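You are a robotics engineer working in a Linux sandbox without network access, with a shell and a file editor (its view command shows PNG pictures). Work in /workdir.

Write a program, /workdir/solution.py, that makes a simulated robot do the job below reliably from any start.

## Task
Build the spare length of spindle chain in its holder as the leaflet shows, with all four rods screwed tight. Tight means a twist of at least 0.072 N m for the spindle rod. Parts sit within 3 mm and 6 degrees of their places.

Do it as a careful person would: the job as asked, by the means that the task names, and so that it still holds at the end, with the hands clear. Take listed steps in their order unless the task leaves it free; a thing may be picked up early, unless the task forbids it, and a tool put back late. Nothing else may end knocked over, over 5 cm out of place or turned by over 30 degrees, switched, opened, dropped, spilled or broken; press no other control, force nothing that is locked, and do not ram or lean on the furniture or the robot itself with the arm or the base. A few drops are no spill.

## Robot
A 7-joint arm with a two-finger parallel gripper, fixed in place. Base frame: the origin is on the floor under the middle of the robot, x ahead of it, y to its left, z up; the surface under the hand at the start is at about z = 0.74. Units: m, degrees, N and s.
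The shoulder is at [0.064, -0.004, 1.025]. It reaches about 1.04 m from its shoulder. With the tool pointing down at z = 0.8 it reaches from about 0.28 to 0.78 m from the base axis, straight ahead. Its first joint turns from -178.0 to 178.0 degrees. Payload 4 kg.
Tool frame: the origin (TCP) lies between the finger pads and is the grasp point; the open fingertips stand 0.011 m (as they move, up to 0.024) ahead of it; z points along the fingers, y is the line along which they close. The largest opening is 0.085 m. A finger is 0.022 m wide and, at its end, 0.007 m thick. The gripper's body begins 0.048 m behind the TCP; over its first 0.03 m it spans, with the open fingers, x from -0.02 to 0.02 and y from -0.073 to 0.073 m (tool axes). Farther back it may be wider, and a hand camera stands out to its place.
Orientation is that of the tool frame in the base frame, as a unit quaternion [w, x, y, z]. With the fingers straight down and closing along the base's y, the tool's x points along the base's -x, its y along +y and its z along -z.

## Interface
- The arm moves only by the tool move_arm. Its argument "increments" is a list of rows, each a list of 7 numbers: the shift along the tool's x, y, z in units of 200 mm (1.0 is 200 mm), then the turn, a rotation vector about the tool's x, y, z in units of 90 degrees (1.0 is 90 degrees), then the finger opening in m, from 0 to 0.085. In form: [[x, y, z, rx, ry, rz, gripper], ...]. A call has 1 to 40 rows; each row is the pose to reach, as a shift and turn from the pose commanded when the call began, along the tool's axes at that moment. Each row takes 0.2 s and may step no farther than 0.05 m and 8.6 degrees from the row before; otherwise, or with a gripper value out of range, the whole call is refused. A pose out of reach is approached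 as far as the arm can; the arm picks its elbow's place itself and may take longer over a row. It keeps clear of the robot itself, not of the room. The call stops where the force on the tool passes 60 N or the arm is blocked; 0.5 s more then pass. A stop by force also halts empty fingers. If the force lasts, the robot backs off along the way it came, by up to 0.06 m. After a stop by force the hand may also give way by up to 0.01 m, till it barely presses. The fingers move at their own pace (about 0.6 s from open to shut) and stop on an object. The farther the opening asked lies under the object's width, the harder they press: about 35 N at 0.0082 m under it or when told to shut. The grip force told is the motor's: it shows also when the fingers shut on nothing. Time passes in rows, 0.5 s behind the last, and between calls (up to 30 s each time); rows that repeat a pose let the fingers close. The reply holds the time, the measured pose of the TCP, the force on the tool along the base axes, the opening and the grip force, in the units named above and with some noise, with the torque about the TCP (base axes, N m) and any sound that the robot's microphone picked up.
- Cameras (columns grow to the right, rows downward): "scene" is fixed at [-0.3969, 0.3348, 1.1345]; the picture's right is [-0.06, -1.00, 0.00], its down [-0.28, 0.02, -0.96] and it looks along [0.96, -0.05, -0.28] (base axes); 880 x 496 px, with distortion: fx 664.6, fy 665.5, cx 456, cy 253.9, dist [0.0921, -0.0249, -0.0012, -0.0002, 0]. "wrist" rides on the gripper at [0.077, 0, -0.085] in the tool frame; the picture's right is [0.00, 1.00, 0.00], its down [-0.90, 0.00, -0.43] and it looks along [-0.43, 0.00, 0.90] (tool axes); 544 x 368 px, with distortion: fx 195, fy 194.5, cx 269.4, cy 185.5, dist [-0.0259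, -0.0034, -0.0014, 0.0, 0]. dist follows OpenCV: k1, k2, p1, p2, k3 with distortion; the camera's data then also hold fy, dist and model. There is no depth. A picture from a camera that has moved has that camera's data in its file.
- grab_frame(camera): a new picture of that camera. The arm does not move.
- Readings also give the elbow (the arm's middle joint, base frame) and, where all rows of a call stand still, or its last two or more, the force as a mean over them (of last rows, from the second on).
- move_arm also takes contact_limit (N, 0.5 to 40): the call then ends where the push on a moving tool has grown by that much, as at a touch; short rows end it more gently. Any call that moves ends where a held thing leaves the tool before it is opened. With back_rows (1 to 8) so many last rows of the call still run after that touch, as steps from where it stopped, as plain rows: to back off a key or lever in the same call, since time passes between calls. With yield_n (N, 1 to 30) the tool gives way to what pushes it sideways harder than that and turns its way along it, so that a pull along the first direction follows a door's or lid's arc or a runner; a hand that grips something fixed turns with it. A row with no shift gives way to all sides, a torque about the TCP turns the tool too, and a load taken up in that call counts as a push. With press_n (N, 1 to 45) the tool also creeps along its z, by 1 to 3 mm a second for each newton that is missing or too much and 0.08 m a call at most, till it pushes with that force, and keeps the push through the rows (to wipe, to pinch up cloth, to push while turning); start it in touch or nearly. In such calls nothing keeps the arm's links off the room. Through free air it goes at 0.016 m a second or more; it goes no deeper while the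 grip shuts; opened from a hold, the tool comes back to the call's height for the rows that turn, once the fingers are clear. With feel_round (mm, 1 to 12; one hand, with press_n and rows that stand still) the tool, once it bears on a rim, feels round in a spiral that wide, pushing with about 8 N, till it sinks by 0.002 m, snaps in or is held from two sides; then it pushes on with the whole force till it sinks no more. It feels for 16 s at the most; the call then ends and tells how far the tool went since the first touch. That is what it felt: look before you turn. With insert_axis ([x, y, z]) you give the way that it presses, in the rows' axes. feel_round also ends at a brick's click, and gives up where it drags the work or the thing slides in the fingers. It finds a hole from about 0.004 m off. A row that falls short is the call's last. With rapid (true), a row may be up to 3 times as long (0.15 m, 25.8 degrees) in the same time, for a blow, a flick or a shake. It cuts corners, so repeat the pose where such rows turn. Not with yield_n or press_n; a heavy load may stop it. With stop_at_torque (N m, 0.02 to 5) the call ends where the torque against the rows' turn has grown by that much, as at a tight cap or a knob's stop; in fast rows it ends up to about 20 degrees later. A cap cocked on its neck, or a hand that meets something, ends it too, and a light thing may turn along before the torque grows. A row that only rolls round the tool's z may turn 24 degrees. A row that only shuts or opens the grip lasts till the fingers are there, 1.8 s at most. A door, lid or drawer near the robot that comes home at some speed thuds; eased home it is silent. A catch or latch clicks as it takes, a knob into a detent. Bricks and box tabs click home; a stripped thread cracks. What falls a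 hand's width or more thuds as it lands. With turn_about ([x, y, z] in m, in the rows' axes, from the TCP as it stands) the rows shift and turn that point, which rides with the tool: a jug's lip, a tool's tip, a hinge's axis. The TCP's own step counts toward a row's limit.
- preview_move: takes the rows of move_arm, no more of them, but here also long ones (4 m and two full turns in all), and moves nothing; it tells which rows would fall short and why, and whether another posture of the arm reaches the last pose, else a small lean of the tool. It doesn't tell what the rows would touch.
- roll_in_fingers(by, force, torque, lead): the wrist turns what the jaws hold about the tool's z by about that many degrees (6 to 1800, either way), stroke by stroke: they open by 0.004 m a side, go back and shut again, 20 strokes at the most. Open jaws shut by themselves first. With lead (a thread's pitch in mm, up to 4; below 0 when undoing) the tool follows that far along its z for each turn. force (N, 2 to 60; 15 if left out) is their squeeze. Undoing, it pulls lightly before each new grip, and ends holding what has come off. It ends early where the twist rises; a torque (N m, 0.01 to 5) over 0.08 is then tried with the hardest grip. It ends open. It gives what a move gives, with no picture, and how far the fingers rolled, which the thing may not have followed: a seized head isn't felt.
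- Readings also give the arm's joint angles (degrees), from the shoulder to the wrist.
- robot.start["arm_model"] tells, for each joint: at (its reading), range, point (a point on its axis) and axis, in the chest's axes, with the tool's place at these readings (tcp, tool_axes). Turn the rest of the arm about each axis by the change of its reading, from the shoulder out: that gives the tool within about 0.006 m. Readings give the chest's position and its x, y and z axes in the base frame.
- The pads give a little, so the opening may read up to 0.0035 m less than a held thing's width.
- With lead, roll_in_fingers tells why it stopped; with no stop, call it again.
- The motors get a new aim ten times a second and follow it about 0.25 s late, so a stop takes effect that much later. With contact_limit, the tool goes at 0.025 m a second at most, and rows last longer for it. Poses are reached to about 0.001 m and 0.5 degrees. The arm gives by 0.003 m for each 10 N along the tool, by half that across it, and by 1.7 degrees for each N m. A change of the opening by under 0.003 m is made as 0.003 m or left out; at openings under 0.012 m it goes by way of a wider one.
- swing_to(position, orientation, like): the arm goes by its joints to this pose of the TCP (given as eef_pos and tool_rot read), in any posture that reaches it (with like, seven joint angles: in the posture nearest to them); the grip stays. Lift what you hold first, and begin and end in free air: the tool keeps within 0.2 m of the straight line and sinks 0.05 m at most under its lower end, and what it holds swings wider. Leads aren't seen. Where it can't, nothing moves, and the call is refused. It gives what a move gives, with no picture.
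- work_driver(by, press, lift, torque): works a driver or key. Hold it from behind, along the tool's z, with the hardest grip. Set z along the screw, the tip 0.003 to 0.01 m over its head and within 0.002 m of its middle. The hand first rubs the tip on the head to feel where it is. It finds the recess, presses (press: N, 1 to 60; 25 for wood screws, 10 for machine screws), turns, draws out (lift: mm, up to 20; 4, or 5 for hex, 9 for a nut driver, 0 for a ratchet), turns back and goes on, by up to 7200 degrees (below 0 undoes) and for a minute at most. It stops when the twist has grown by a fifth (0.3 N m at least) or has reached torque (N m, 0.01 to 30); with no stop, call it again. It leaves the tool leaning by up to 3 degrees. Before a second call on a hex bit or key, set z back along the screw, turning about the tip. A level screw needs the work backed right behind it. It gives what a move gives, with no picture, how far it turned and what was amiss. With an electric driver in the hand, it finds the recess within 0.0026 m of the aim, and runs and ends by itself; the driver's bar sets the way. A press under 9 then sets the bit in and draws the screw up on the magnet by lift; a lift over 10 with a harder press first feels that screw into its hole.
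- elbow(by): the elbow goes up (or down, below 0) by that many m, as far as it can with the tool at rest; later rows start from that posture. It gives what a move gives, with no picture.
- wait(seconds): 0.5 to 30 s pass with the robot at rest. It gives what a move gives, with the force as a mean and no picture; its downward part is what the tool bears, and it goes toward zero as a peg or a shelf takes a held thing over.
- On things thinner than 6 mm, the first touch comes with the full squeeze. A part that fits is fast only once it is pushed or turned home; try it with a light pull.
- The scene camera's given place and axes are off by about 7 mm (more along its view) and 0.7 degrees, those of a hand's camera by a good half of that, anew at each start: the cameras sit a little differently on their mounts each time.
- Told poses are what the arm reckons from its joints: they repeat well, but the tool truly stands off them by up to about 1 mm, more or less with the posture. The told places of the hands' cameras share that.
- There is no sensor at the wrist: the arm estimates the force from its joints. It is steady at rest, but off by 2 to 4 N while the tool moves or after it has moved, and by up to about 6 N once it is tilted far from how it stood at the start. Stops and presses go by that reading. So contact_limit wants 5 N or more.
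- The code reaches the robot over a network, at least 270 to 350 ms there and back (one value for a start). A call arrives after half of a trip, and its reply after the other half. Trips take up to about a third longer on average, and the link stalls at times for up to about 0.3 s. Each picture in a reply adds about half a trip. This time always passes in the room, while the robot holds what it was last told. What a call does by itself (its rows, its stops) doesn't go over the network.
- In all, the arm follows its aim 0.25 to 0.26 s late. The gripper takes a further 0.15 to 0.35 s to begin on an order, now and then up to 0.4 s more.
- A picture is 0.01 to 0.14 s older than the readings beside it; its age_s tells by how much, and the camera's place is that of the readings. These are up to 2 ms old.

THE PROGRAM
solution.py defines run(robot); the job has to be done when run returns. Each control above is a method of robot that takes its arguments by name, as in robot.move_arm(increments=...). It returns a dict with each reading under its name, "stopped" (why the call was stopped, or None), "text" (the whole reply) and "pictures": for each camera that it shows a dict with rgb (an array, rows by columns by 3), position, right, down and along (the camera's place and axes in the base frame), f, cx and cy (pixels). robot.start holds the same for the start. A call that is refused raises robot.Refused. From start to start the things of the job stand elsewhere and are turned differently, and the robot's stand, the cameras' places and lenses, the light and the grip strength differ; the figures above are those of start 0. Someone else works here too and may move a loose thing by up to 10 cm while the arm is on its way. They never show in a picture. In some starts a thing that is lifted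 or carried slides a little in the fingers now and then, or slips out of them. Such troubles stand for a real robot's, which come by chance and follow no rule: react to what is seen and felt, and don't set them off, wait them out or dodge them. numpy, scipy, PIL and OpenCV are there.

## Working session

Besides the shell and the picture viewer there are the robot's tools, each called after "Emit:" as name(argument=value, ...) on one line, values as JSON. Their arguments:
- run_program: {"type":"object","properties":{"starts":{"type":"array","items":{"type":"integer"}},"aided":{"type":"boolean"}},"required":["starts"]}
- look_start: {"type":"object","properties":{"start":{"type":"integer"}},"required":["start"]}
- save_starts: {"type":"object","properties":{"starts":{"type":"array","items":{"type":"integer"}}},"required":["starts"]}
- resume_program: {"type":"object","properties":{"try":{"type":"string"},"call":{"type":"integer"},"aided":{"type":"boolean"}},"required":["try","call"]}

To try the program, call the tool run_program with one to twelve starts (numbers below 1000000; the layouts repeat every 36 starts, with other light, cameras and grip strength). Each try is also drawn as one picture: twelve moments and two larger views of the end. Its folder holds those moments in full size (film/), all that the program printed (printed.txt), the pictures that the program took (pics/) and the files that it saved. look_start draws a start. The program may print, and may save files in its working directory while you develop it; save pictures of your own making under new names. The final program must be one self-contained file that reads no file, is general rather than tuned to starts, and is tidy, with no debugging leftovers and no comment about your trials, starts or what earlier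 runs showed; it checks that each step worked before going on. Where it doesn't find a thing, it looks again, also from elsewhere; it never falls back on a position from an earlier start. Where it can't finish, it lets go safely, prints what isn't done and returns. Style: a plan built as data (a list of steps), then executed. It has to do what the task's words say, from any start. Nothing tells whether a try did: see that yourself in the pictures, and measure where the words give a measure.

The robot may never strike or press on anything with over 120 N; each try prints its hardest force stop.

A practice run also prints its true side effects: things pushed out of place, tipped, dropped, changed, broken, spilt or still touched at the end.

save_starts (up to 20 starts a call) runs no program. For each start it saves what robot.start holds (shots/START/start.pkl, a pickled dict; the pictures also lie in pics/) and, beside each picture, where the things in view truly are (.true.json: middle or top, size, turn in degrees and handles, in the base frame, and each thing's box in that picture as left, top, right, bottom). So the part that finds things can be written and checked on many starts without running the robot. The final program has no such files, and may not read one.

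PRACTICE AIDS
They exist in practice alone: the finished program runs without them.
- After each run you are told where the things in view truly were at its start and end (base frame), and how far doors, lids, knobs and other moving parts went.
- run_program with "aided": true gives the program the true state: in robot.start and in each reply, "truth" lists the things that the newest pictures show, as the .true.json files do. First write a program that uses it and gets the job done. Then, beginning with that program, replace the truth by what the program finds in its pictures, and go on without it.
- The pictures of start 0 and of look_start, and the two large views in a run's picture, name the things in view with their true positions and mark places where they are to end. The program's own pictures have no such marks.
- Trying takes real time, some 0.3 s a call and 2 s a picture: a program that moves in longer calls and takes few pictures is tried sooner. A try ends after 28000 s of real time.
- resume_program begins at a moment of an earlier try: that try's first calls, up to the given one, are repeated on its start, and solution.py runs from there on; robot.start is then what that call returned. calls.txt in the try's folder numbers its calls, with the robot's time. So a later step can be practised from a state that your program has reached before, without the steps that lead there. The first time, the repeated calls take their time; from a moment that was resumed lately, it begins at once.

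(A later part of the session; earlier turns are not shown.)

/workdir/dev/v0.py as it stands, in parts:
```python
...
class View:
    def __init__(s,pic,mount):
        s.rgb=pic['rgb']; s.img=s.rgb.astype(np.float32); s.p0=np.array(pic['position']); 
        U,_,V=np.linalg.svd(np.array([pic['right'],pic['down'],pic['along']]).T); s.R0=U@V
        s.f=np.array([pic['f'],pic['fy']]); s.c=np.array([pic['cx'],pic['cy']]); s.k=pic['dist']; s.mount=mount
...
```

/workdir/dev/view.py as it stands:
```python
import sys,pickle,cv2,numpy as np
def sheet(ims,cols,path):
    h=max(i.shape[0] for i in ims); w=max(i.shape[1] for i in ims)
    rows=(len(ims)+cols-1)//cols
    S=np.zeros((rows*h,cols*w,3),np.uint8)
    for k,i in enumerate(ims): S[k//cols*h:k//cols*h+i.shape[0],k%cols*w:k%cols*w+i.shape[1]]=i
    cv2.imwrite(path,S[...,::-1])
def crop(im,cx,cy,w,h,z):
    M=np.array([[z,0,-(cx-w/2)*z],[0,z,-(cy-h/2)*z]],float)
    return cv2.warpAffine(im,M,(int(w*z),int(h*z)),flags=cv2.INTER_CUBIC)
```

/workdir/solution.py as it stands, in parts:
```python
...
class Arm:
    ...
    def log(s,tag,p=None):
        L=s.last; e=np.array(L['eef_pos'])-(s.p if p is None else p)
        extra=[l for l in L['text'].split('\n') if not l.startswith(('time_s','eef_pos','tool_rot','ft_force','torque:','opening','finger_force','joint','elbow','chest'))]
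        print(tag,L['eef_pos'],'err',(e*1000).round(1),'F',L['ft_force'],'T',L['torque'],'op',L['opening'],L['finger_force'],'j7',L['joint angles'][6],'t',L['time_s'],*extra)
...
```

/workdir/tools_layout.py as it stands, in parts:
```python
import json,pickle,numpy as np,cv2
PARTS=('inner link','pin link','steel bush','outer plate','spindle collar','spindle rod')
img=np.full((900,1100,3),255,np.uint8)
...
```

View /workdir/pics/a.png

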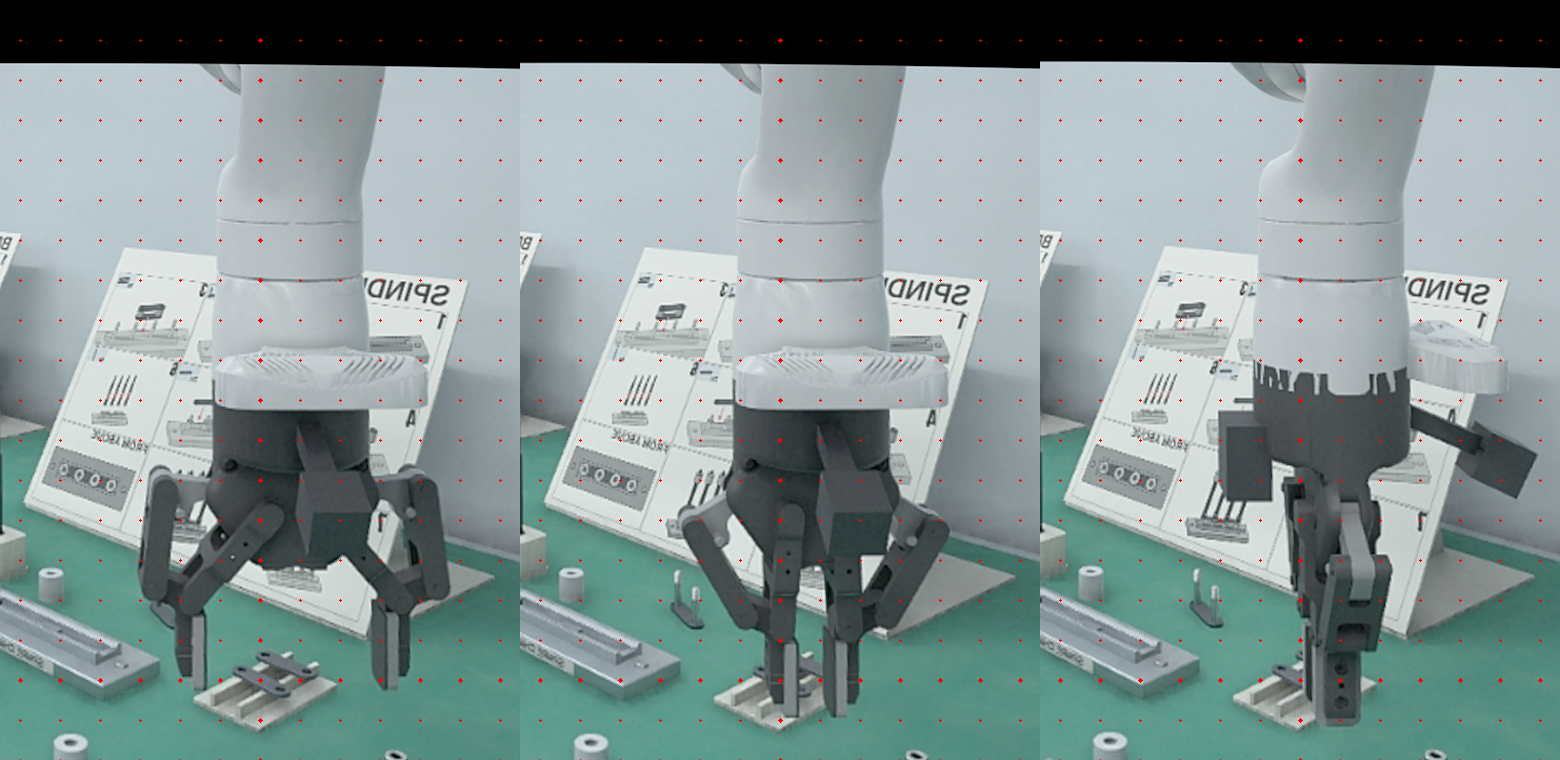

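```bash
cd /workdir; mkdir -p src; cat > src/a_geometry.py <<'E'
"""Build the spare length of spindle chain in its holder.

The hand camera calibrates itself on the holder, finds the parts in a survey of the bench and
measures each of them again before it is gripped, in the fingers and in its place.  PLAN, near
the end of the file, lists the leaflet's steps; Job carries them out and checks each one.
Lengths are in metres and angles in radians unless a comment says otherwise.
"""
from dataclasses import dataclass

import cv2
import numpy as np
from scipy.spatial.transform import Rotation

MM = 1e-3
DEG = np.pi / 180
UP = np.array([0.0, 0.0, 1.0])
SURFACE_GUESS = 0.74


class Trouble(Exception):
    """An attempt went wrong; the step may be tried afresh."""


# ---------------------------------------------------------------- poses

def turn(vector):
    return cv2.Rodrigues(np.array(vector, float))[0]


def rotvec(matrix):
    return Rotation.from_matrix(matrix).as_rotvec()


def wrap(angle, period=2 * np.pi):
    return (angle + period / 2) % period - period / 2


def length(vectors):
    return np.linalg.norm(vectors, axis=-1)


class Pose:
    """A place p with axes R (as columns)."""

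    def __init__(self, p=(0, 0, 0), R=np.eye(3)):
        self.p, self.R = np.array(p, float), np.array(R, float)

    def __matmul__(self, other):
        return Pose(self.out(other.p), self.R @ other.R)

    def inverse(self):
        return Pose(-self.p @ self.R, self.R.T)

    def out(self, points):
        return np.asarray(points) @ self.R.T + self.p

    def into(self, points):
        return (np.asarray(points) - self.p) @ self.R

    def shifted(self, shift):
        return Pose(self.p + shift, self.R)

    def raised(self, height):
        return self.shifted(UP * height)

    def at_height(self, z):
        return self.raised(z - self.p[2])

    def nudged(self, change):
        """Shifted by change[:3] and turned by change[3:6], both in the pose's own axes."""
        return self @ Pose(change[:3], turn(change[3:6]))

    @property
    def yaw(self):
        return np.arctan2(self.R[1, 0], self.R[0, 0])

    @property
    def lean(self):
        return np.arccos(min(1.0, abs(self.R[2, 2])))


def upright(p, yaw=0.0):
    return Pose(p, turn(UP * yaw))


def hand_axes(yaw, tilt=0.0):
    """Fingers down, the camera towards yaw; a tilt above 0 points the fingers that way too."""
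    return turn(UP * yaw) @ np.diag([1.0, -1.0, -1.0]) @ turn([0, tilt, 0])


# ---------------------------------------------------------------- shapes

@dataclass
class Prism:
    """A rectangle (half sizes hx, hy) widened by a radius r and drawn up from z0 to z1, in mm.

    edges: 'all' where every edge shows in pictures, 'outline' where only the silhouette does,
    'top' for the upper rim alone and '' where none can be relied on.
    """
    r: float
    z0: float
    z1: float
    x: float = 0.0
    hx: float = 0.0
    hy: float = 0.0
    edges: str = 'outline'
    hole: bool = False
    taper: float = 0.0

    def contains(self, points):
        x, y, z = np.moveaxis(points / MM, -1, 0)
        off = np.hypot(np.maximum(abs(x - self.x) - self.hx, 0), np.maximum(abs(y) - self.hy, 0))
        radius = self.r - self.taper * (z - self.z0) / (self.z1 - self.z0)
        return (off <= radius) & (z > self.z0 - 0.3 * self.hole) & (z < self.z1 + 0.3 * self.hole)

    def rim(self, z, gap):
        """Points round the prism at height z, about gap apart (mm), and their outward normals."""
        radius = self.r - self.taper * (z - self.z0) / (self.z1 - self.z0)
        half = np.array([self.hx, self.hy, 0.0])
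        count = max(16, int(2 * np.pi * radius / gap)) if radius else 0
        angles = (np.arange(count) + 0.5) * 2 * np.pi / max(count, 1)
        normals = [np.stack([np.cos(angles), np.sin(angles), 0 * angles], 1)]
        cores = [np.sign(normals[0]) * half]
        for along in (0, 1):
            count = int(2 * half[along] / gap)
            run = ((np.arange(count) + 0.5) / max(count, 1) * 2 - 1) * half[along]
            for side in (-1, 1):
                normal = np.eye(3)[1 - along] * side
                normals.append(np.tile(normal, (count, 1)))
                cores.append(normal * half + run[:, None] * np.eye(3)[along])
        normals = np.vstack(normals)
        return (np.vstack(cores) + normals * radius + [self.x, 0, z]) * MM, normals


class Shape:
    """A thing made of prisms; its origin is the middle of its underside."""

    def __init__(self, *prisms, gap=1.0):
        self.prisms, self.gap = prisms, gap
        self.height = max(prism.z1 for prism in prisms) * MM
        self.cloud = np.vstack([prism.rim(z, 3.0)[0] for prism in prisms if not prism.hole
                                for z in np.linspace(prism.z0, prism.z1, 2 + int((prism.z1 - prism.z0) / 6))])

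    def contains(self, points):
        inside = np.zeros(points.shape[:-1], bool)
        for prism in self.prisms:
            inside = inside & ~prism.contains(points) if prism.hole else inside | prism.contains(points)
        return inside

    def edges(self, eye):
        """Points and tangents of the edges that face an eye, given in the shape's own frame."""
        points, tangents = [], []
        for prism in (prism for prism in self.prisms if prism.edges):
            outward = -1 if prism.hole else 1
            for z, end in ((prism.z1, 1), (prism.z0, -1))[:1 if prism.edges == 'top' else 2]:
                rim, normals = prism.rim(z, self.gap)
                side_shows = outward * ((eye - rim) * normals).sum(1) > 0
                end_shows = end * (eye[2] - z * MM) > 0
                keep = side_shows != end_shows if prism.edges == 'outline' else side_shows | end_shows
                points.append(rim[keep])
                tangents.append(np.cross(UP, normals[keep]))
            if prism.edges != 'top' and not (prism.hole or prism.hx):
                sight = (eye - [prism.x * MM, 0, 0]) * [1, 1, 0]
                share = min(1.0, prism.r * MM / length(sight))
                ahead = sight / length(sight)
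                z = np.arange(prism.z0 + 1, prism.z1, 2 * self.gap)
                radius = prism.r - prism.taper * (z - prism.z0) / (prism.z1 - prism.z0)
                for side in (-1, 1):
                    normal = share * ahead + side * np.sqrt(1 - share ** 2) * np.cross(UP, ahead)
                    points.append((radius[:, None] * normal + z[:, None] * UP + [prism.x, 0, 0]) * MM)
                    tangents.append(np.tile(UP, (len(z), 1)))
        return np.vstack(points), np.vstack(tangents)


HALF_PITCH = 17.5
ENDS = (-HALF_PITCH, HALF_PITCH)
HOLDER_TOP, WALL_HEIGHT, PIN_HEIGHT, REST_HEIGHT = 12 * MM, 5 * MM, 31 * MM, 13 * MM
ROD_FOOT_IN_RACK, RACK_HEIGHT, ROD_SHOULDER = 5 * MM, 31 * MM, 98 * MM

HOLDER = Shape(Prism(0, -12, 0, hx=89.3, hy=29.6, edges='top'),
               Prism(0, 0, 5, hx=66, hy=12.5, edges=''), gap=3.0)
PIN_TIP = Shape(Prism(3, 24, 31, taper=0.8, edges='top'))
SHAPES = {
    'pin link': Shape(Prism(7, 0, 3, hx=HALF_PITCH),
                      *(Prism(3, 3, 24, x, edges='') for x in ENDS),
                      *(Prism(3, 24, 31, x, taper=0.8, edges='top') for x in ENDS)),
    'inner link': Shape(Prism(7, 0, 3, hx=HALF_PITCH), Prism(7, 14, 17, hx=HALF_PITCH),
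                        *(Prism(6.5, 3, 14, x, edges='') for x in ENDS),
                        *(Prism(3.4, 0, 17, x, hole=True, edges='top') for x in ENDS)),
    'steel bush': Shape(Prism(6.5, 0, 17, edges='top'), Prism(3.4, 0, 17, hole=True, edges='top'), gap=0.7),
    'outer plate': Shape(Prism(7, 0, 3, hx=HALF_PITCH), *(Prism(3.4, 0, 3, x, hole=True) for x in ENDS)),
    'spindle rod': Shape(Prism(7, 0, 24), Prism(5, 24, 98), Prism(3, 98, 127), Prism(3, 127, 133, taper=1.5)),
    'spindle collar': Shape(Prism(10, 0, 22, edges='all'), Prism(4, 0, 22, hole=True, edges='top')),
}


@dataclass(eq=False)
class Thing:
    kind: str
    pose: Pose
    score: float = 0.0

    @property
    def shape(self):
        return SHAPES[self.kind]

    @property
    def cloud(self):
        return self.pose.out(self.shape.cloud)


# ---------------------------------------------------------------- the hand's outline

def fingertip(opening):
    """How far the fingertips stand ahead of the TCP; they swing forward as they close."""
    return np.sqrt(0.0575 ** 2 - (opening / 2 - 0.0055) ** 2) - 0.033


def hand_boxes(opening):
    """Boxes (lowest and highest corner, tool frame) that enclose the hand, fingers first."""
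    w, t = opening / 2 / MM, fingertip(opening) / MM
    paired = [((-11, w, t - 6), (11, w + 9, t)),
              ((-11, w, t - 38), (11, w + 14, t - 6)),
              ((-19, w, t - 46), (19, w + 25, t - 38)),
              ((-19, w * 0.7, t - 62), (19, w + 39 - w / 8, t - 46)),
              ((-20, 0, -110), (20, 64 + w / 3, min(-48, t - 62)))]
    boxes = [box for (x0, y0, z0), (x1, y1, z1) in paired
             for box in (((x0, y0, z0), (x1, y1, z1)), ((x0, -y1, z0), (x1, -y0, z1)))]
    boxes += [((-40, -40, -340), (40, 40, -95)),
              ((-57, -20, -135), (-30, 20, -82)),
              ((40, -16, -135), (105, 16, -80)),
              ((30, -48, -180), (90, 48, -136))]
    return np.array(boxes, float) * MM


E
cat > src/b_arm.py <<'E'
# ---------------------------------------------------------------- the arm

class Arm:
    """Moves the tool to poses of the base frame and keeps the newest reading."""

    def __init__(self, robot):
        self.robot, self.reading = robot, robot.start
        self.aim = self.pose
        self.grip = min(0.085, self.reading['opening'])
        model = robot.start['arm_model']
        points = np.array(model['point']) + robot.start['chest position']
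        self.shoulder = np.array([*points[0, :2], points[1, 2]])
        self.span = length(points[3] - points[1]) + length(points[5] - points[3])
        self.hand_length = length(points[5] - robot.start['chest position'] - model['tcp'])

    @property
    def pose(self):
        w, x, y, z = self.reading['tool_rot']
        return Pose(self.reading['eef_pos'], Rotation.from_quat([x, y, z, w]).as_matrix())

    @property
    def opening(self):
        return self.reading['opening']

    @property
    def stopped(self):
        return bool(self.reading['stopped'])

    def bearing(self, point):
        return np.arctan2(point[1] - self.shoulder[1], point[0] - self.shoulder[0])

    def twist(self, pose):
        """The hand's yaw against the arm's bearing; the last joint ends near half a turn of it."""
        return wrap(np.arctan2(pose.R[0, 1], -pose.R[1, 1]) - self.bearing(pose.p))

    def reaches(self, pose):
        wrist = pose.out([0, 0, -self.hand_length]) - self.shoulder
        return 0.265 < length(wrist) < self.span - 0.012 and abs(self.twist(pose)) < 160 * DEG

    def way(self, start, end, step=0.045, sweep=8.0 * DEG):
        """Poses along a straight line; the yaw goes round the way that the last joint allows."""
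        swing = wrap(self.bearing(end.p) - self.bearing(start.p)) + self.twist(end) - self.twist(start)
        rest = rotvec(start.R.T @ turn(-UP * swing) @ end.R)
        count = int(np.ceil(max(length(end.p - start.p) / step, np.hypot(swing, length(rest)) * 1.05 / sweep, 1)))
        return [Pose(start.p + (end.p - start.p) * share, turn(UP * swing * share) @ start.R @ turn(rest * share))
                for share in np.arange(1, count + 1) / count]

    def rows(self, poses):
        moves = [self.aim.inverse() @ pose for pose in poses]
        return [[*map(float, move.p / 0.2), *map(float, rotvec(move.R) / (np.pi / 2)), float(self.grip)]
                for move in moves]

    def take(self, reading, aim=None):
        """Keep a reply; where the tool is not at the aim, the robot has dropped that aim too."""
        self.reading = reading
        miss = aim and aim.inverse() @ self.pose
        if not miss or self.stopped or length(miss.p) > 3 * MM or length(rotvec(miss.R)) > 1.2 * DEG:
            self.aim = self.pose
        else:
            self.aim = aim.nudged(0.3 * np.r_[miss.p, rotvec(miss.R)])

    def move(self, *goals, grip=None, step=0.045, **options):
        """Go through the goals in straight lines; true if the tool got to the last one."""
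        self.grip = self.grip if grip is None else grip
        poses = [self.aim]
        for goal in goals:
            poses += self.way(poses[-1], goal, step)
        poses = poses[1:]
        while poses:
            count = 40 if self.turns_little(poses[:40]) else 18
            batch, poses = poses[:count], poses[count:]
            self.take(self.robot.move_arm(increments=self.rows(batch), **options), batch[-1])
            if self.stopped or length(self.pose.p - batch[-1].p) > 6 * MM:
                return False
        return length(rotvec(self.pose.R.T @ goals[-1].R)) < 2 * DEG

    def turns_little(self, poses):
        return all(length(rotvec(self.aim.R.T @ pose.R)) < 150 * DEG for pose in poses)

    def go(self, *goals, **options):
        if not self.move(*goals, **options):
            raise Trouble('the arm did not get where it was sent')

    def settle(self, goal, within=0.4 * MM):
        """Go to a pose and correct what the readings show of a sideways miss."""
        self.go(goal)
        for _ in range(3):
            miss = (goal.p - self.pose.p) * [1, 1, 0]
            if length(miss) < within:
                break
            self.go(self.aim.shifted(0.8 * miss))

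    def lower(self, goal, limit=8.0, step=2 * MM):
        """Go slowly to a pose; true if something was touched on the way."""
        self.move(goal, step=step, contact_limit=limit)
        return self.stopped

    def set_grip(self, opening):
        self.move(self.aim, grip=min(max(opening, 0.0), 0.085))


E
cat > src/c_camera.py <<'E'
# ---------------------------------------------------------------- the hand camera

def sample(image, pixels):
    flat = pixels.reshape(-1, 2).astype(np.float32)
    padded = np.resize(flat, (-(-len(flat) // 1024), 1024, 2))
    values = cv2.remap(image, padded, None, cv2.INTER_LINEAR, borderMode=cv2.BORDER_REPLICATE)
    return values.reshape(-1, *image.shape[2:])[:len(flat)].reshape(pixels.shape[:-1] + image.shape[2:])


def told_pose(picture):
    u, _, v = np.linalg.svd(np.array([picture['right'], picture['down'], picture['along']]).T)
    return Pose(picture['position'], u @ v)


class Camera:
    """What is known of the hand camera: its told mount and the correction found for it.

    The correction holds a shift, a turn, a change of the focal length and one of the centre.
    """

    def __init__(self):
        self.correction = np.zeros(9)
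        self.mounts = []

    def note_mount(self, tool, picture):
        mount = tool.inverse() @ told_pose(picture)
        self.mounts.append(np.r_[mount.p, rotvec(mount.R)])

    @property
    def told_mount(self):
        return Pose().nudged(np.mean(self.mounts, 0))

    @property
    def mount(self):
        return self.told_mount.nudged(self.correction)


class View:
    """One picture of the hand camera, with the maps that the measurements use."""

    def __init__(self, picture, camera, opening):
        self.camera, self.opening, self.told = camera, opening, told_pose(picture)
        self.focal = np.array([picture['f'], picture.get('fy', picture['f'])])
        self.centre = np.array([picture['cx'], picture['cy']])
        self.dist = picture.get('dist', np.zeros(5))
        self.rgb = np.asarray(picture['rgb'])
        image = cv2.GaussianBlur(self.rgb.astype(np.float32), (0, 0), 0.6)
        red, green, blue = np.log(np.moveaxis(image, 2, 0) + 6)
        greenish = (green - red > 0.3) & (blue - green < 0.08)
        mat = np.median(image[greenish], 0) if greenish.sum() > 500 else np.array([50.0, 115.0, 90.0])
        mat_red, mat_green, mat_blue = np.log(mat + 6)
        self.bare = (np.clip(((green - red) / (mat_green - mat_red) - 0.3) / 0.45, 0, 1)
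                     * np.clip((0.3 - (blue - green) + (mat_blue - mat_green)) / 0.12, 0, 1)).astype(np.float32)
        self.light = np.log((image.mean(2) + 6) / (mat.mean() + 6)).astype(np.float32)
        self.warmth = (red - blue - 0.25 * (mat_red - mat_blue)).astype(np.float32)
        tone = np.sqrt((image + 6) / np.float32(mat.mean() + 6))
        gx, gy = (cv2.Sobel(tone, cv2.CV_32F, *order, ksize=3) / 8 for order in ((1, 0), (0, 1)))
        self.slopes = np.dstack([(gx * gx).mean(2), (gx * gy).mean(2), (gy * gy).mean(2)])

    @property
    def eye(self):
        return self.told.nudged(self.camera.correction)

    @property
    def tool(self):
        return self.told @ self.camera.told_mount.inverse()

    def project(self, points):
        x, y, z = np.moveaxis(self.eye.into(points), -1, 0)
        x, y = (np.clip(value / np.maximum(z, 1e-3), -1.7, 1.7) for value in (x, y))
        k1, k2, p1, p2, k3 = self.dist
        rr = np.minimum(x * x + y * y, 3.6)
        gain = 1 + rr * (k1 + rr * (k2 + rr * k3))
        bent = np.stack([x * gain + 2 * p1 * x * y + p2 * (rr + 2 * x * x),
                         y * gain + p1 * (rr + 2 * y * y) + 2 * p2 * x * y], -1)
        return bent * self.focal * (1 + self.camera.correction[6]) + self.centre + self.camera.correction[7:]

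    def in_frame(self, pixels, border=4):
        return ((pixels > border) & (pixels < np.array(self.rgb.shape[1::-1]) - 1 - border)).all(-1)

    def past_hand(self, points, margin=0.7 * MM):
        """Whether the line of sight to each point misses the fingers and the gripper's body."""
        tool = self.tool
        start = tool.into(self.eye.p)
        ray = tool.into(points) - start
        ray = np.where(abs(ray) < 1e-9, 1e-9, ray)
        free = np.ones(points.shape[:-1], bool)
        for low, high in hand_boxes(self.opening)[:-2]:
            a, b = (low - margin - start) / ray, (high + margin - start) / ray
            free &= np.maximum(np.minimum(a, b).max(-1), 0) > np.minimum(np.maximum(a, b).min(-1), 1)
        return free

    def edge_strength(self, pixels, normals):
        xx, xy, yy = np.moveaxis(sample(self.slopes, pixels), -1, 0)
        nx, ny = normals[..., 0], normals[..., 1]
        return np.sqrt(np.maximum(xx * nx * nx + 2 * xy * nx * ny + yy * ny * ny, 0))


# ---------------------------------------------------------------- fitting shapes to edges

CLEAR_EDGE = 0.03
SIGHT_STEPS = np.r_[0.6, 1.2, 2, 3:20:1.5, 20:60:3, 60:170:5] * MM


class Contour:
    """The edges of a shape that one view can see, and where the picture has them."""

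    def __init__(self, view, shape, pose, hiders=(), above=-np.inf):
        self.view = view
        points, tangents = shape.edges(pose.into(view.eye.p))
        world = pose.out(points)
        sight = view.eye.p - world
        lines = world[:, None] + (sight / length(sight)[:, None])[:, None] * SIGHT_STEPS[:, None]
        hidden = shape.contains(pose.into(lines)).any(1)
        for thing in hiders:
            hidden |= thing.shape.contains(thing.pose.into(lines)).any(1)
        pixels = view.project(world)
        keep = ~hidden & view.past_hand(world) & view.in_frame(pixels) & (world[:, 2] > above)
        along = view.project(pose.out(points + 0.1 * MM * tangents)) - pixels
        self.points = points[keep]
        self.normals = (along[:, ::-1] * [1, -1] / (length(along)[:, None] + 1e-12))[keep]
        self.targets, self.weights = pixels[keep], np.zeros(keep.sum())

    def pixels(self, pose):
        return self.view.project(pose.out(self.points))

    def snap(self, pose, reach):
        """Find the picture's edge for each point, at most reach pixels from where it should be."""
        if not len(self.points):
            return
        pixels, offsets = self.pixels(pose), np.arange(-reach - 0.5, reach + 0.6, 0.5)
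        strength = self.view.edge_strength(pixels[:, None] + offsets[:, None] * self.normals[:, None],
                                           self.normals[:, None])
        before, here, after = strength[:, :-2], strength[:, 1:-1], strength[:, 2:]
        merit = np.sqrt(here) * np.exp(-0.7 * (offsets[1:-1] / reach) ** 2) * ((here >= before) & (here > after))
        pick = np.arange(len(pixels)), merit.argmax(1)
        near = offsets[1:-1][pick[1]]
        a, b, c = (self.view.edge_strength(pixels + (near + step)[:, None] * self.normals, self.normals)
                   for step in (-0.8, 0, 0.8))
        offset = near + 0.8 * np.clip(0.5 * (a - c) / np.minimum(a - 2 * b + c, -1e-6), -0.6, 0.6)
        self.targets = pixels + offset[:, None] * self.normals
        self.weights = np.clip(b / CLEAR_EDGE - 0.3, 0, 1) * (merit[pick] > 0)

    def misses(self, pose):
        return ((self.pixels(pose) - self.targets) * self.normals).sum(1)


def refine(contours, place, values, spread, reaches):
    """Robust least squares of the contours' misses over values, with a Gaussian prior round 0.

    place turns the values into the shape's pose.  A view counts as a dozen measurements,
    since the errors along one edge go together.
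    """
    free = np.flatnonzero(spread)

    def misses(trial):
        pose = place(trial)
        return np.concatenate([contour.misses(pose) for contour in contours])

    for reach in reaches:
        for contour in contours:
            contour.snap(place(values), reach)
        trust = np.concatenate([contour.weights * min(1, 12 / max(1, len(contour.weights))) for contour in contours])
        steps = np.diag(spread)[free] * 1e-3
        miss = misses(values)
        slope = np.stack([(misses(values + step) - miss) * 1e3 for step in steps], 1)
        change = np.zeros(len(free))
        for _ in range(4):
            weight = trust / 0.25 ** 2 / (1 + ((miss + slope @ change) / (0.3 * reach)) ** 2)
            change = -np.linalg.solve(slope.T @ (slope * weight[:, None]) + np.eye(len(free)),
                                      slope.T @ (weight * miss) + values[free] / spread[free])
        values = values.copy()
        values[free] += change * spread[free]
    return values


def agreement(contours, pose):
    """The share of the contours' points that lie on a clear edge of the pictures."""
    for contour in contours:
        contour.snap(pose, 1.5)
    hits = np.concatenate([contour.weights * (abs(contour.misses(pose)) < 0.9) for contour in contours])
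    return hits.sum() / max(len(hits), 12)


def fit(views, shape, pose, spread, search=(), pivot=(0, 0, 0), **sight):
    """The pose at which a shape's edges match the pictures best, and how well they match.

    spread tells how far the pose may be off, as shifts (mm) and turns (degrees) in its own axes
    about the pivot; search lists (axis, range, step) in the same units for a coarse search first.
    """
    units = np.repeat([MM, DEG], 3)
    centre = Pose(pivot)

    def place(values):
        return (pose @ centre).nudged(values) @ centre.inverse()

    def contours_at(values):
        return [Contour(view, shape, place(values), **sight) for view in views]

    values = np.zeros(6)
    contours = contours_at(values)
    if sum(len(contour.points) for contour in contours) < 8:
        return pose, 0.0
    if search:
        axes = [axis for axis, _, _ in search]
        grid = np.stack(np.meshgrid(*(np.arange(-far, far + step / 2, step) for _, far, step in search)), -1)
        grid = grid.reshape(-1, len(axes)) * units[axes]
        merit = np.zeros(len(grid))
        for contour in (contour for contour in contours if len(contour.points)):
            pixels = contour.pixels(pose)
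            slope = np.stack([contour.pixels(place(np.eye(6)[axis] * 1e-4)) - pixels for axis in axes]) * 1e4
            strength = contour.view.edge_strength(pixels + np.tensordot(grid, slope, 1), contour.normals)
            merit += np.tanh(strength / (2 * CLEAR_EDGE)).sum(1)
        merit *= 1 - 0.02 * ((grid / (np.array(spread) * units)[axes]) ** 2).sum(1)
        values[axes] = grid[merit.argmax()]
        contours = contours_at(values)
    values = refine(contours, place, values, np.array(spread) * units, (2.5, 2.0))
    contours = contours_at(values)
    values = refine(contours, place, values, np.array(spread) * units, (1.5, 1.5))
    return place(values), agreement(contours, place(values))


def calibrate(camera, views, holder, reaches):
    """Fit the camera's correction and the holder's pose together; returns that pose and its match."""
    spread = np.r_[np.array([6, 6, 10]) * MM, [1 * DEG] * 3, 0.002, 0.6, 0.6,
                   np.array([30, 30, 1]) * MM, 0, 0, 10 * DEG]
    origin = holder.at_height(SURFACE_GUESS + HOLDER_TOP)

    def place(values):
        camera.correction = values[:9]
        return origin.nudged(values[9:])

    values = np.r_[camera.correction, 0, 0, holder.p[2] - origin.p[2], 0, 0, 0]
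    for reach in reaches:
        contours = [Contour(view, HOLDER, place(values)) for view in views]
        values = refine(contours, place, values, spread, (reach, reach))
    return place(values), agreement(contours, place(values))


E
cat > src/d_finder.py <<'E'
# ---------------------------------------------------------------- finding things on the bench

class Chart:
    """Views laid over a level grid round a pose, so that what lies at a given height lines up."""

    def __init__(self, views, origin, half_x, half_y, cell):
        self.views, self.origin, self.cell = views, origin, cell
        x, y = np.meshgrid(np.arange(-half_x, half_x, cell), np.arange(-half_y, half_y, cell))
        self.points = origin.out(np.stack([x, y, 0 * x], -1))
        self.layers = {}

    def weight(self, view, points):
        """How much a view counts at each point: near and steep views count most."""
        coarse = points[::4, ::4]
        seen = view.past_hand(coarse, 3 * MM) & view.in_frame(view.project(coarse), 8)
        sight = view.eye.p - coarse
        weight = seen * (sight[..., 2] / length(sight)) ** 2 * (0.2 / length(sight)) ** 2
        return cv2.resize(weight.astype(np.float32), points.shape[1::-1])

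    def looks(self, height):
        points = self.points + UP * height
        for view in self.views:
            yield self.weight(view, points), sample(np.dstack([1 - view.bare, view.light, view.warmth]),
                                                    view.project(points))

    def layer(self, height):
        """Means over the views of cover (0 for bare mat), light and warmth, and where any view sees."""
        if height not in self.layers:
            total, weights = 0, 1e-6
            for weight, values in self.looks(height):
                total, weights = total + weight[..., None] * values, weights + weight
            self.layers[height] = (*np.moveaxis(total / weights[..., None], -1, 0), weights > 0.01)
        return self.layers[height]

    def mean_over(self, image, region, size, yaw=0.0):
        """The mean of a map over region(x, y) (mm, within size), turned by yaw, round each cell."""
        count = int(size * MM / self.cell) + 1
        x, y = np.meshgrid(*[np.arange(-count, count + 1) * self.cell / MM] * 2)
        kernel = region(x * np.cos(yaw) + y * np.sin(yaw), y * np.cos(yaw) - x * np.sin(yaw)).astype(np.float32)
        return cv2.filter2D(np.ascontiguousarray(image, np.float32), -1, kernel / kernel.sum())

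    def peaks(self, score, least, apart):
        """Local bests of a score map, best first, as (row, column)."""
        size = 2 * int(apart / self.cell) + 1
        best = (score >= cv2.dilate(score, np.ones((size, size), np.uint8))) & (score > least)
        return sorted(map(tuple, np.argwhere(best)), key=lambda at: -score[at])

    def best_turned(self, rate, step):
        """The best score over all yaws of a thing that looks alike from both ends, and its yaw."""
        yaws = np.arange(0, np.pi - 1e-6, step)
        scores = np.stack([rate(yaw) for yaw in yaws])
        return scores.max(0), yaws[scores.argmax(0)] + self.origin.yaw


def ramp(value, low, high):
    return np.clip((value - low) / (high - low), 0, 1)


def band(inner, outer, half_x=0.0, half_y=0.0):
    """The region between two distances from a point, a line or a rectangle."""
    def region(x, y):
        off = np.hypot(np.maximum(abs(x) - half_x, 0), np.maximum(abs(y) - half_y, 0))
        return (off >= inner) & (off <= outer)
    return region


def spot(at, radius):
    return lambda x, y: np.hypot(x - at, y) <= radius


def holder_candidates(view):
    """Poses at which a picture shows a cool grey slab of the holder's size on the mat."""
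    chart = Chart([view], upright([*view.tool.p[:2], SURFACE_GUESS]), 0.6, 0.6, 3 * MM)
    cover, light, warmth, seen = chart.layer(HOLDER_TOP)
    steel = seen * cover * ramp(light, -0.6, -0.2) * ramp(warmth, 0.25, 0.1) + 0.4 * ~seen
    bare = seen * (1 - cover) + 0.4 * ~seen
    score, yaws = chart.best_turned(lambda yaw: chart.mean_over(steel, band(0, 0, 86, 27), 92, yaw)
                                    * chart.mean_over(bare, band(7, 17, 90, 30), 114, yaw), 5 * DEG)
    return [upright(chart.points[at] + UP * HOLDER_TOP, yaws[at]) for at in chart.peaks(score, 0.35, 0.06)[:3]]


def ring_score(chart, height, bore, radius):
    """How much each cell looks like the middle of a light ring with a dark bore."""
    cover, light, _, seen = chart.layer(height)
    face, size = band(bore + 0.6, radius - 0.8), radius + 7
    contrast = chart.mean_over(light, face, size) - chart.mean_over(light, band(0, bore - 1.2), size)
    covered = chart.mean_over(cover, face, size)
    around = chart.mean_over(cover, band(radius + 2.5, radius + 6), size)
    even = np.min([chart.mean_over(cover, lambda x, y: face(x, y) & (x > abs(y)), size, quarter * np.pi / 2)
                   for quarter in range(4)], 0)
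    return seen * ramp(contrast, 0.03, 0.45) * ramp(even, 0.2, 0.8) * ramp(covered - around, 0.1, 0.65)


def link_score(chart, kind, height, yaw):
    """How much each cell looks like the middle of a link or plate whose face is at that height."""
    cover, light, _, seen = chart.layer(height)

    def mean(image, region):
        return chart.mean_over(image, region, 32, yaw)

    face, around = band(0, 5.5, 7), band(9, 13, HALF_PITCH)
    face_light = mean(light, face)
    if kind == 'outer plate':
        dark = cover * ramp(light, 0.25, -0.15)
        body = mean(dark, lambda x, y: band(0, 6, HALF_PITCH)(x, y) & (np.hypot(abs(x) - HALF_PITCH, y) > 4))
        holes = np.mean([mean(light, spot(x, 2)) for x in ENDS], 0) - face_light
        return (seen * ramp(body - mean(dark, around), 0.15, 0.7) * ramp(holes, -0.05, 0.25)
                * ramp(mean(cover * (1 - dark), around), 0.2, 0.45))
    body = ramp(mean(cover, band(0, 6, HALF_PITCH)) - mean(cover, around), 0.2, 0.8)
    body *= seen * ramp(mean(cover, face), 0.5, 0.9) * ramp(face_light, 0.75, 0.45)
    if kind == 'inner link':
        rims = [mean(light, lambda x, y, at=at: band(4, 6)(x - at, y)) - mean(light, spot(at, 2.2)) for at in ENDS]
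        return body * ramp(np.minimum(*rims), -0.1, 0.15)
    tip_cover, tip_light, _, _ = chart.layer(PIN_HEIGHT - 2 * MM)
    tips = [mean(tip_cover * ramp(tip_light, -0.35, 0.2), spot(x, 2)) for x in ENDS]
    return body * ramp(np.minimum(*tips), 0.0, 0.4)


def rod_score(chart):
    """How much each cell looks like the axis of a black rod that stands in the rack."""
    levels = []
    for height in (0.045, 0.07, 0.095):
        cover, light, _, seen = chart.layer(height)
        dark = seen * cover * ramp(light, -0.15, -0.5)
        levels.append(chart.mean_over(dark, band(0, 3), 16) - 0.7 * chart.mean_over(dark, band(10, 15), 16))
    return ramp(np.min(levels, 0), 0.15, 0.7)


def find_parts(chart, kinds, least=0.15):
    """The upright parts of these kinds that a chart shows, best first; one claim to each spot."""
    claims = []
    for kind in kinds:
        foot, yaws = 0.0, np.zeros(chart.points.shape[:2])
        if kind == 'spindle rod':
            foot, score = ROD_FOOT_IN_RACK, rod_score(chart)
        elif kind == 'spindle collar':
            score = ring_score(chart, 22 * MM, 4.0, 10.0)
        elif kind == 'steel bush':
            score = ring_score(chart, 17 * MM, 3.4, 6.5)
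        else:
            foot = REST_HEIGHT if kind == 'outer plate' else 0.0
            face = 3 * MM if kind == 'pin link' else 17 * MM
            score, yaws = chart.best_turned(lambda yaw: link_score(chart, kind, face, yaw), 10 * DEG)
        score = cv2.GaussianBlur(score.astype(np.float32), (0, 0), 0.7)
        claims += [Thing(kind, upright(chart.points[at] + UP * foot, yaws[at]), float(score[at]))
                   for at in chart.peaks(score, least, 8 * MM)]
    return claims


E
cat > build.sh <<'E'
#!/bin/bash
# build.sh [extra files...]  -> solution.py
cd /workdir; cat src/[a-z]_*.py "$@" > solution.py; python3 -c "import ast;ast.parse(open('solution.py').read())"
E
chmod +x build.sh
cat > dev/t_hold.py <<'E'
import sys,pickle,json,time; sys.path.insert(0,'/workdir')
from solution import *
from view import *
ims=[]
for i in range(36):
    s=pickle.load(open(f'shots/{i}/start.pkl','rb')); pic=s['pictures']['wrist']
    class R: start=s
    arm=Arm(R); cam=Camera(); cam.note_mount(arm.pose,pic); v=View(pic,cam,s['opening'])
    th={}
    for c in ('scene','wrist'):
        for t in json.load(open(f'shots/{i}/pics/000_{c}.true.json'))['things']: th[(t['name'],tuple(t['centre']))]=t
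    rods=[t for t in th.values() if t['name']=='spindle rod']; rack=upright(np.mean([t['centre'] for t in rods],0),rods[0]['yaw']*DEG)
    t0=time.time(); C=holder_candidates(v)
    print(i,[((rack.into(c.p)[:2]*1000).round().tolist(),round(wrap(c.yaw-rack.yaw,np.pi)/DEG)) for c in C],round(time.time()-t0,1),end=' | ')
    if i in(0,3,21,22):
        g=v.rgb.copy(); ims+= [np.dstack([(v.bare*255).astype(np.uint8)]*3)]
sheet(ims,2,'pics/a.png')
E
./build.sh; cd dev; python3 t_hold.py
```

```text
0 [([218.0, 80.0], 0), ([559.0, -236.0], -90), ([563.0, -236.0], -90)] 1.0 | 1 [([213.0, 76.0], 0), ([544.0, -234.0], -90), ([548.0, -234.0], -90)] 0.9 | 2 [([206.0, 88.0], 0), ([536.0, 94.0], -90), ([-19.0, 7.0], 0)] 0.8 | 3 [([214.0, 81.0], 0), ([2.0, 9.0], 0), ([288.0, -99.0], 0)] 0.9 | 4 [([217.0, 69.0], 0), ([547.0, 12.0], 85), ([547.0, 132.0], -85)] 0.9 | 5 [([224.0, 74.0], 0), ([11.0, 2.0], 0), ([555.0, -19.0], -80)] 0.8 | 6 [([220.0, 77.0], 0), ([553.0, -40.0], -90), ([790.0, -83.0], -90)] 0.9 | 7 [([218.0, 75.0], 0), ([549.0, -226.0], -90), ([553.0, -226.0], -90)] 0.8 | 8 [([219.0, 71.0], 0), ([545.0, -40.0], -90), ([550.0, -40.0], -90)] 0.8 | 9 [([216.0, 67.0], 0)] 0.8 | 10 [([221.0, 72.0], 0), ([15.0, -2.0], 0), ([552.0, -225.0], -90)] 0.8 | 11 [([223.0, 75.0], 5), ([325.0, -112.0], 0), ([556.0, 196.0], -90)] 0.9 | 12 [([207.0, 71.0], 0), ([1.0, -4.0], 0), ([65.0, -148.0], 0)] 0.9 | 13 [([214.0, 75.0], 0), ([-24.0, -1.0], 5), ([428.0, -152.0], -20)] 0.9 | 14 [([215.0, 73.0], 0), ([550.0, -33.0], -90), ([576.0, -389.0], 10)] 0.9 | 15 [([220.0, 66.0], 0), ([549.0, -220.0], -90), ([553.0, -220.0], -90)] 0.9 | 16 [([228.0, 84.0], 5), ([555.0, 195.0], -90), ([559.0, 195.0], -90)] 0.9 | 17 [([217.0, 75.0], 0), ([13.0, -2.0], 0), ([556.0, -248.0], -90)] 0.8 | 18 [([217.0, 74.0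], 0), ([-35.0, -1.0], 10), ([198.0, -136.0], -10)] 0.8 | 19 [([216.0, 73.0], 0), ([559.0, 22.0], -90), ([566.0, -192.0], -90)] 0.8 | 20 [([218.0, 73.0], 0), ([544.0, -219.0], -90), ([549.0, -219.0], -90)] 0.8 | 21 [([217.0, 72.0], 0), ([13.0, -6.0], 0), ([-5.0, -168.0], 0)] 0.8 | 22 [([227.0, 65.0], 5), ([386.0, -26.0], -85), ([560.0, 190.0], -90)] 0.8 | 23 [([211.0, 75.0], 0), ([233.0, -95.0], -5), ([547.0, -10.0], -85)] 0.8 | 24 [([210.0, 82.0], 0), ([549.0, -202.0], -90), ([549.0, -50.0], -90)] 0.8 | 25 [([221.0, 73.0], 0), ([545.0, 12.0], -90), ([549.0, 12.0], -90)] 0.8 | 26 [([220.0, 67.0], 0), ([545.0, -71.0], -90), ([157.0, 321.0], 0)] 0.8 | 27 [([221.0, 82.0], 0), ([558.0, 161.0], -90), ([798.0, -45.0], -90)] 0.9 | 28 [([234.0, 72.0], -5), ([555.0, 180.0], -90), ([801.0, -62.0], -90)] 0.8 | 29 [([218.0, 72.0], 0), ([6.0, -4.0], 0), ([-361.0, 329.0], -5)] 0.9 | 30 [([213.0, 74.0], 0)] 0.9 | 31 [([221.0, 71.0], 0), ([21.0, 3.0], -15), ([178.0, -158.0], 5)] 0.7 | 32 [([206.0, 72.0], 0)] 0.8 | 33 [([209.0, 76.0], 0)] 0.8 | 34 [([213.0, 63.0], 0), ([-26.0, -12.0], 5)] 0.7 | 35 [([225.0, 67.0], 0), ([549.0, -164.0], -90), ([528.0, -406.0], -45)] 0.7 | 
```

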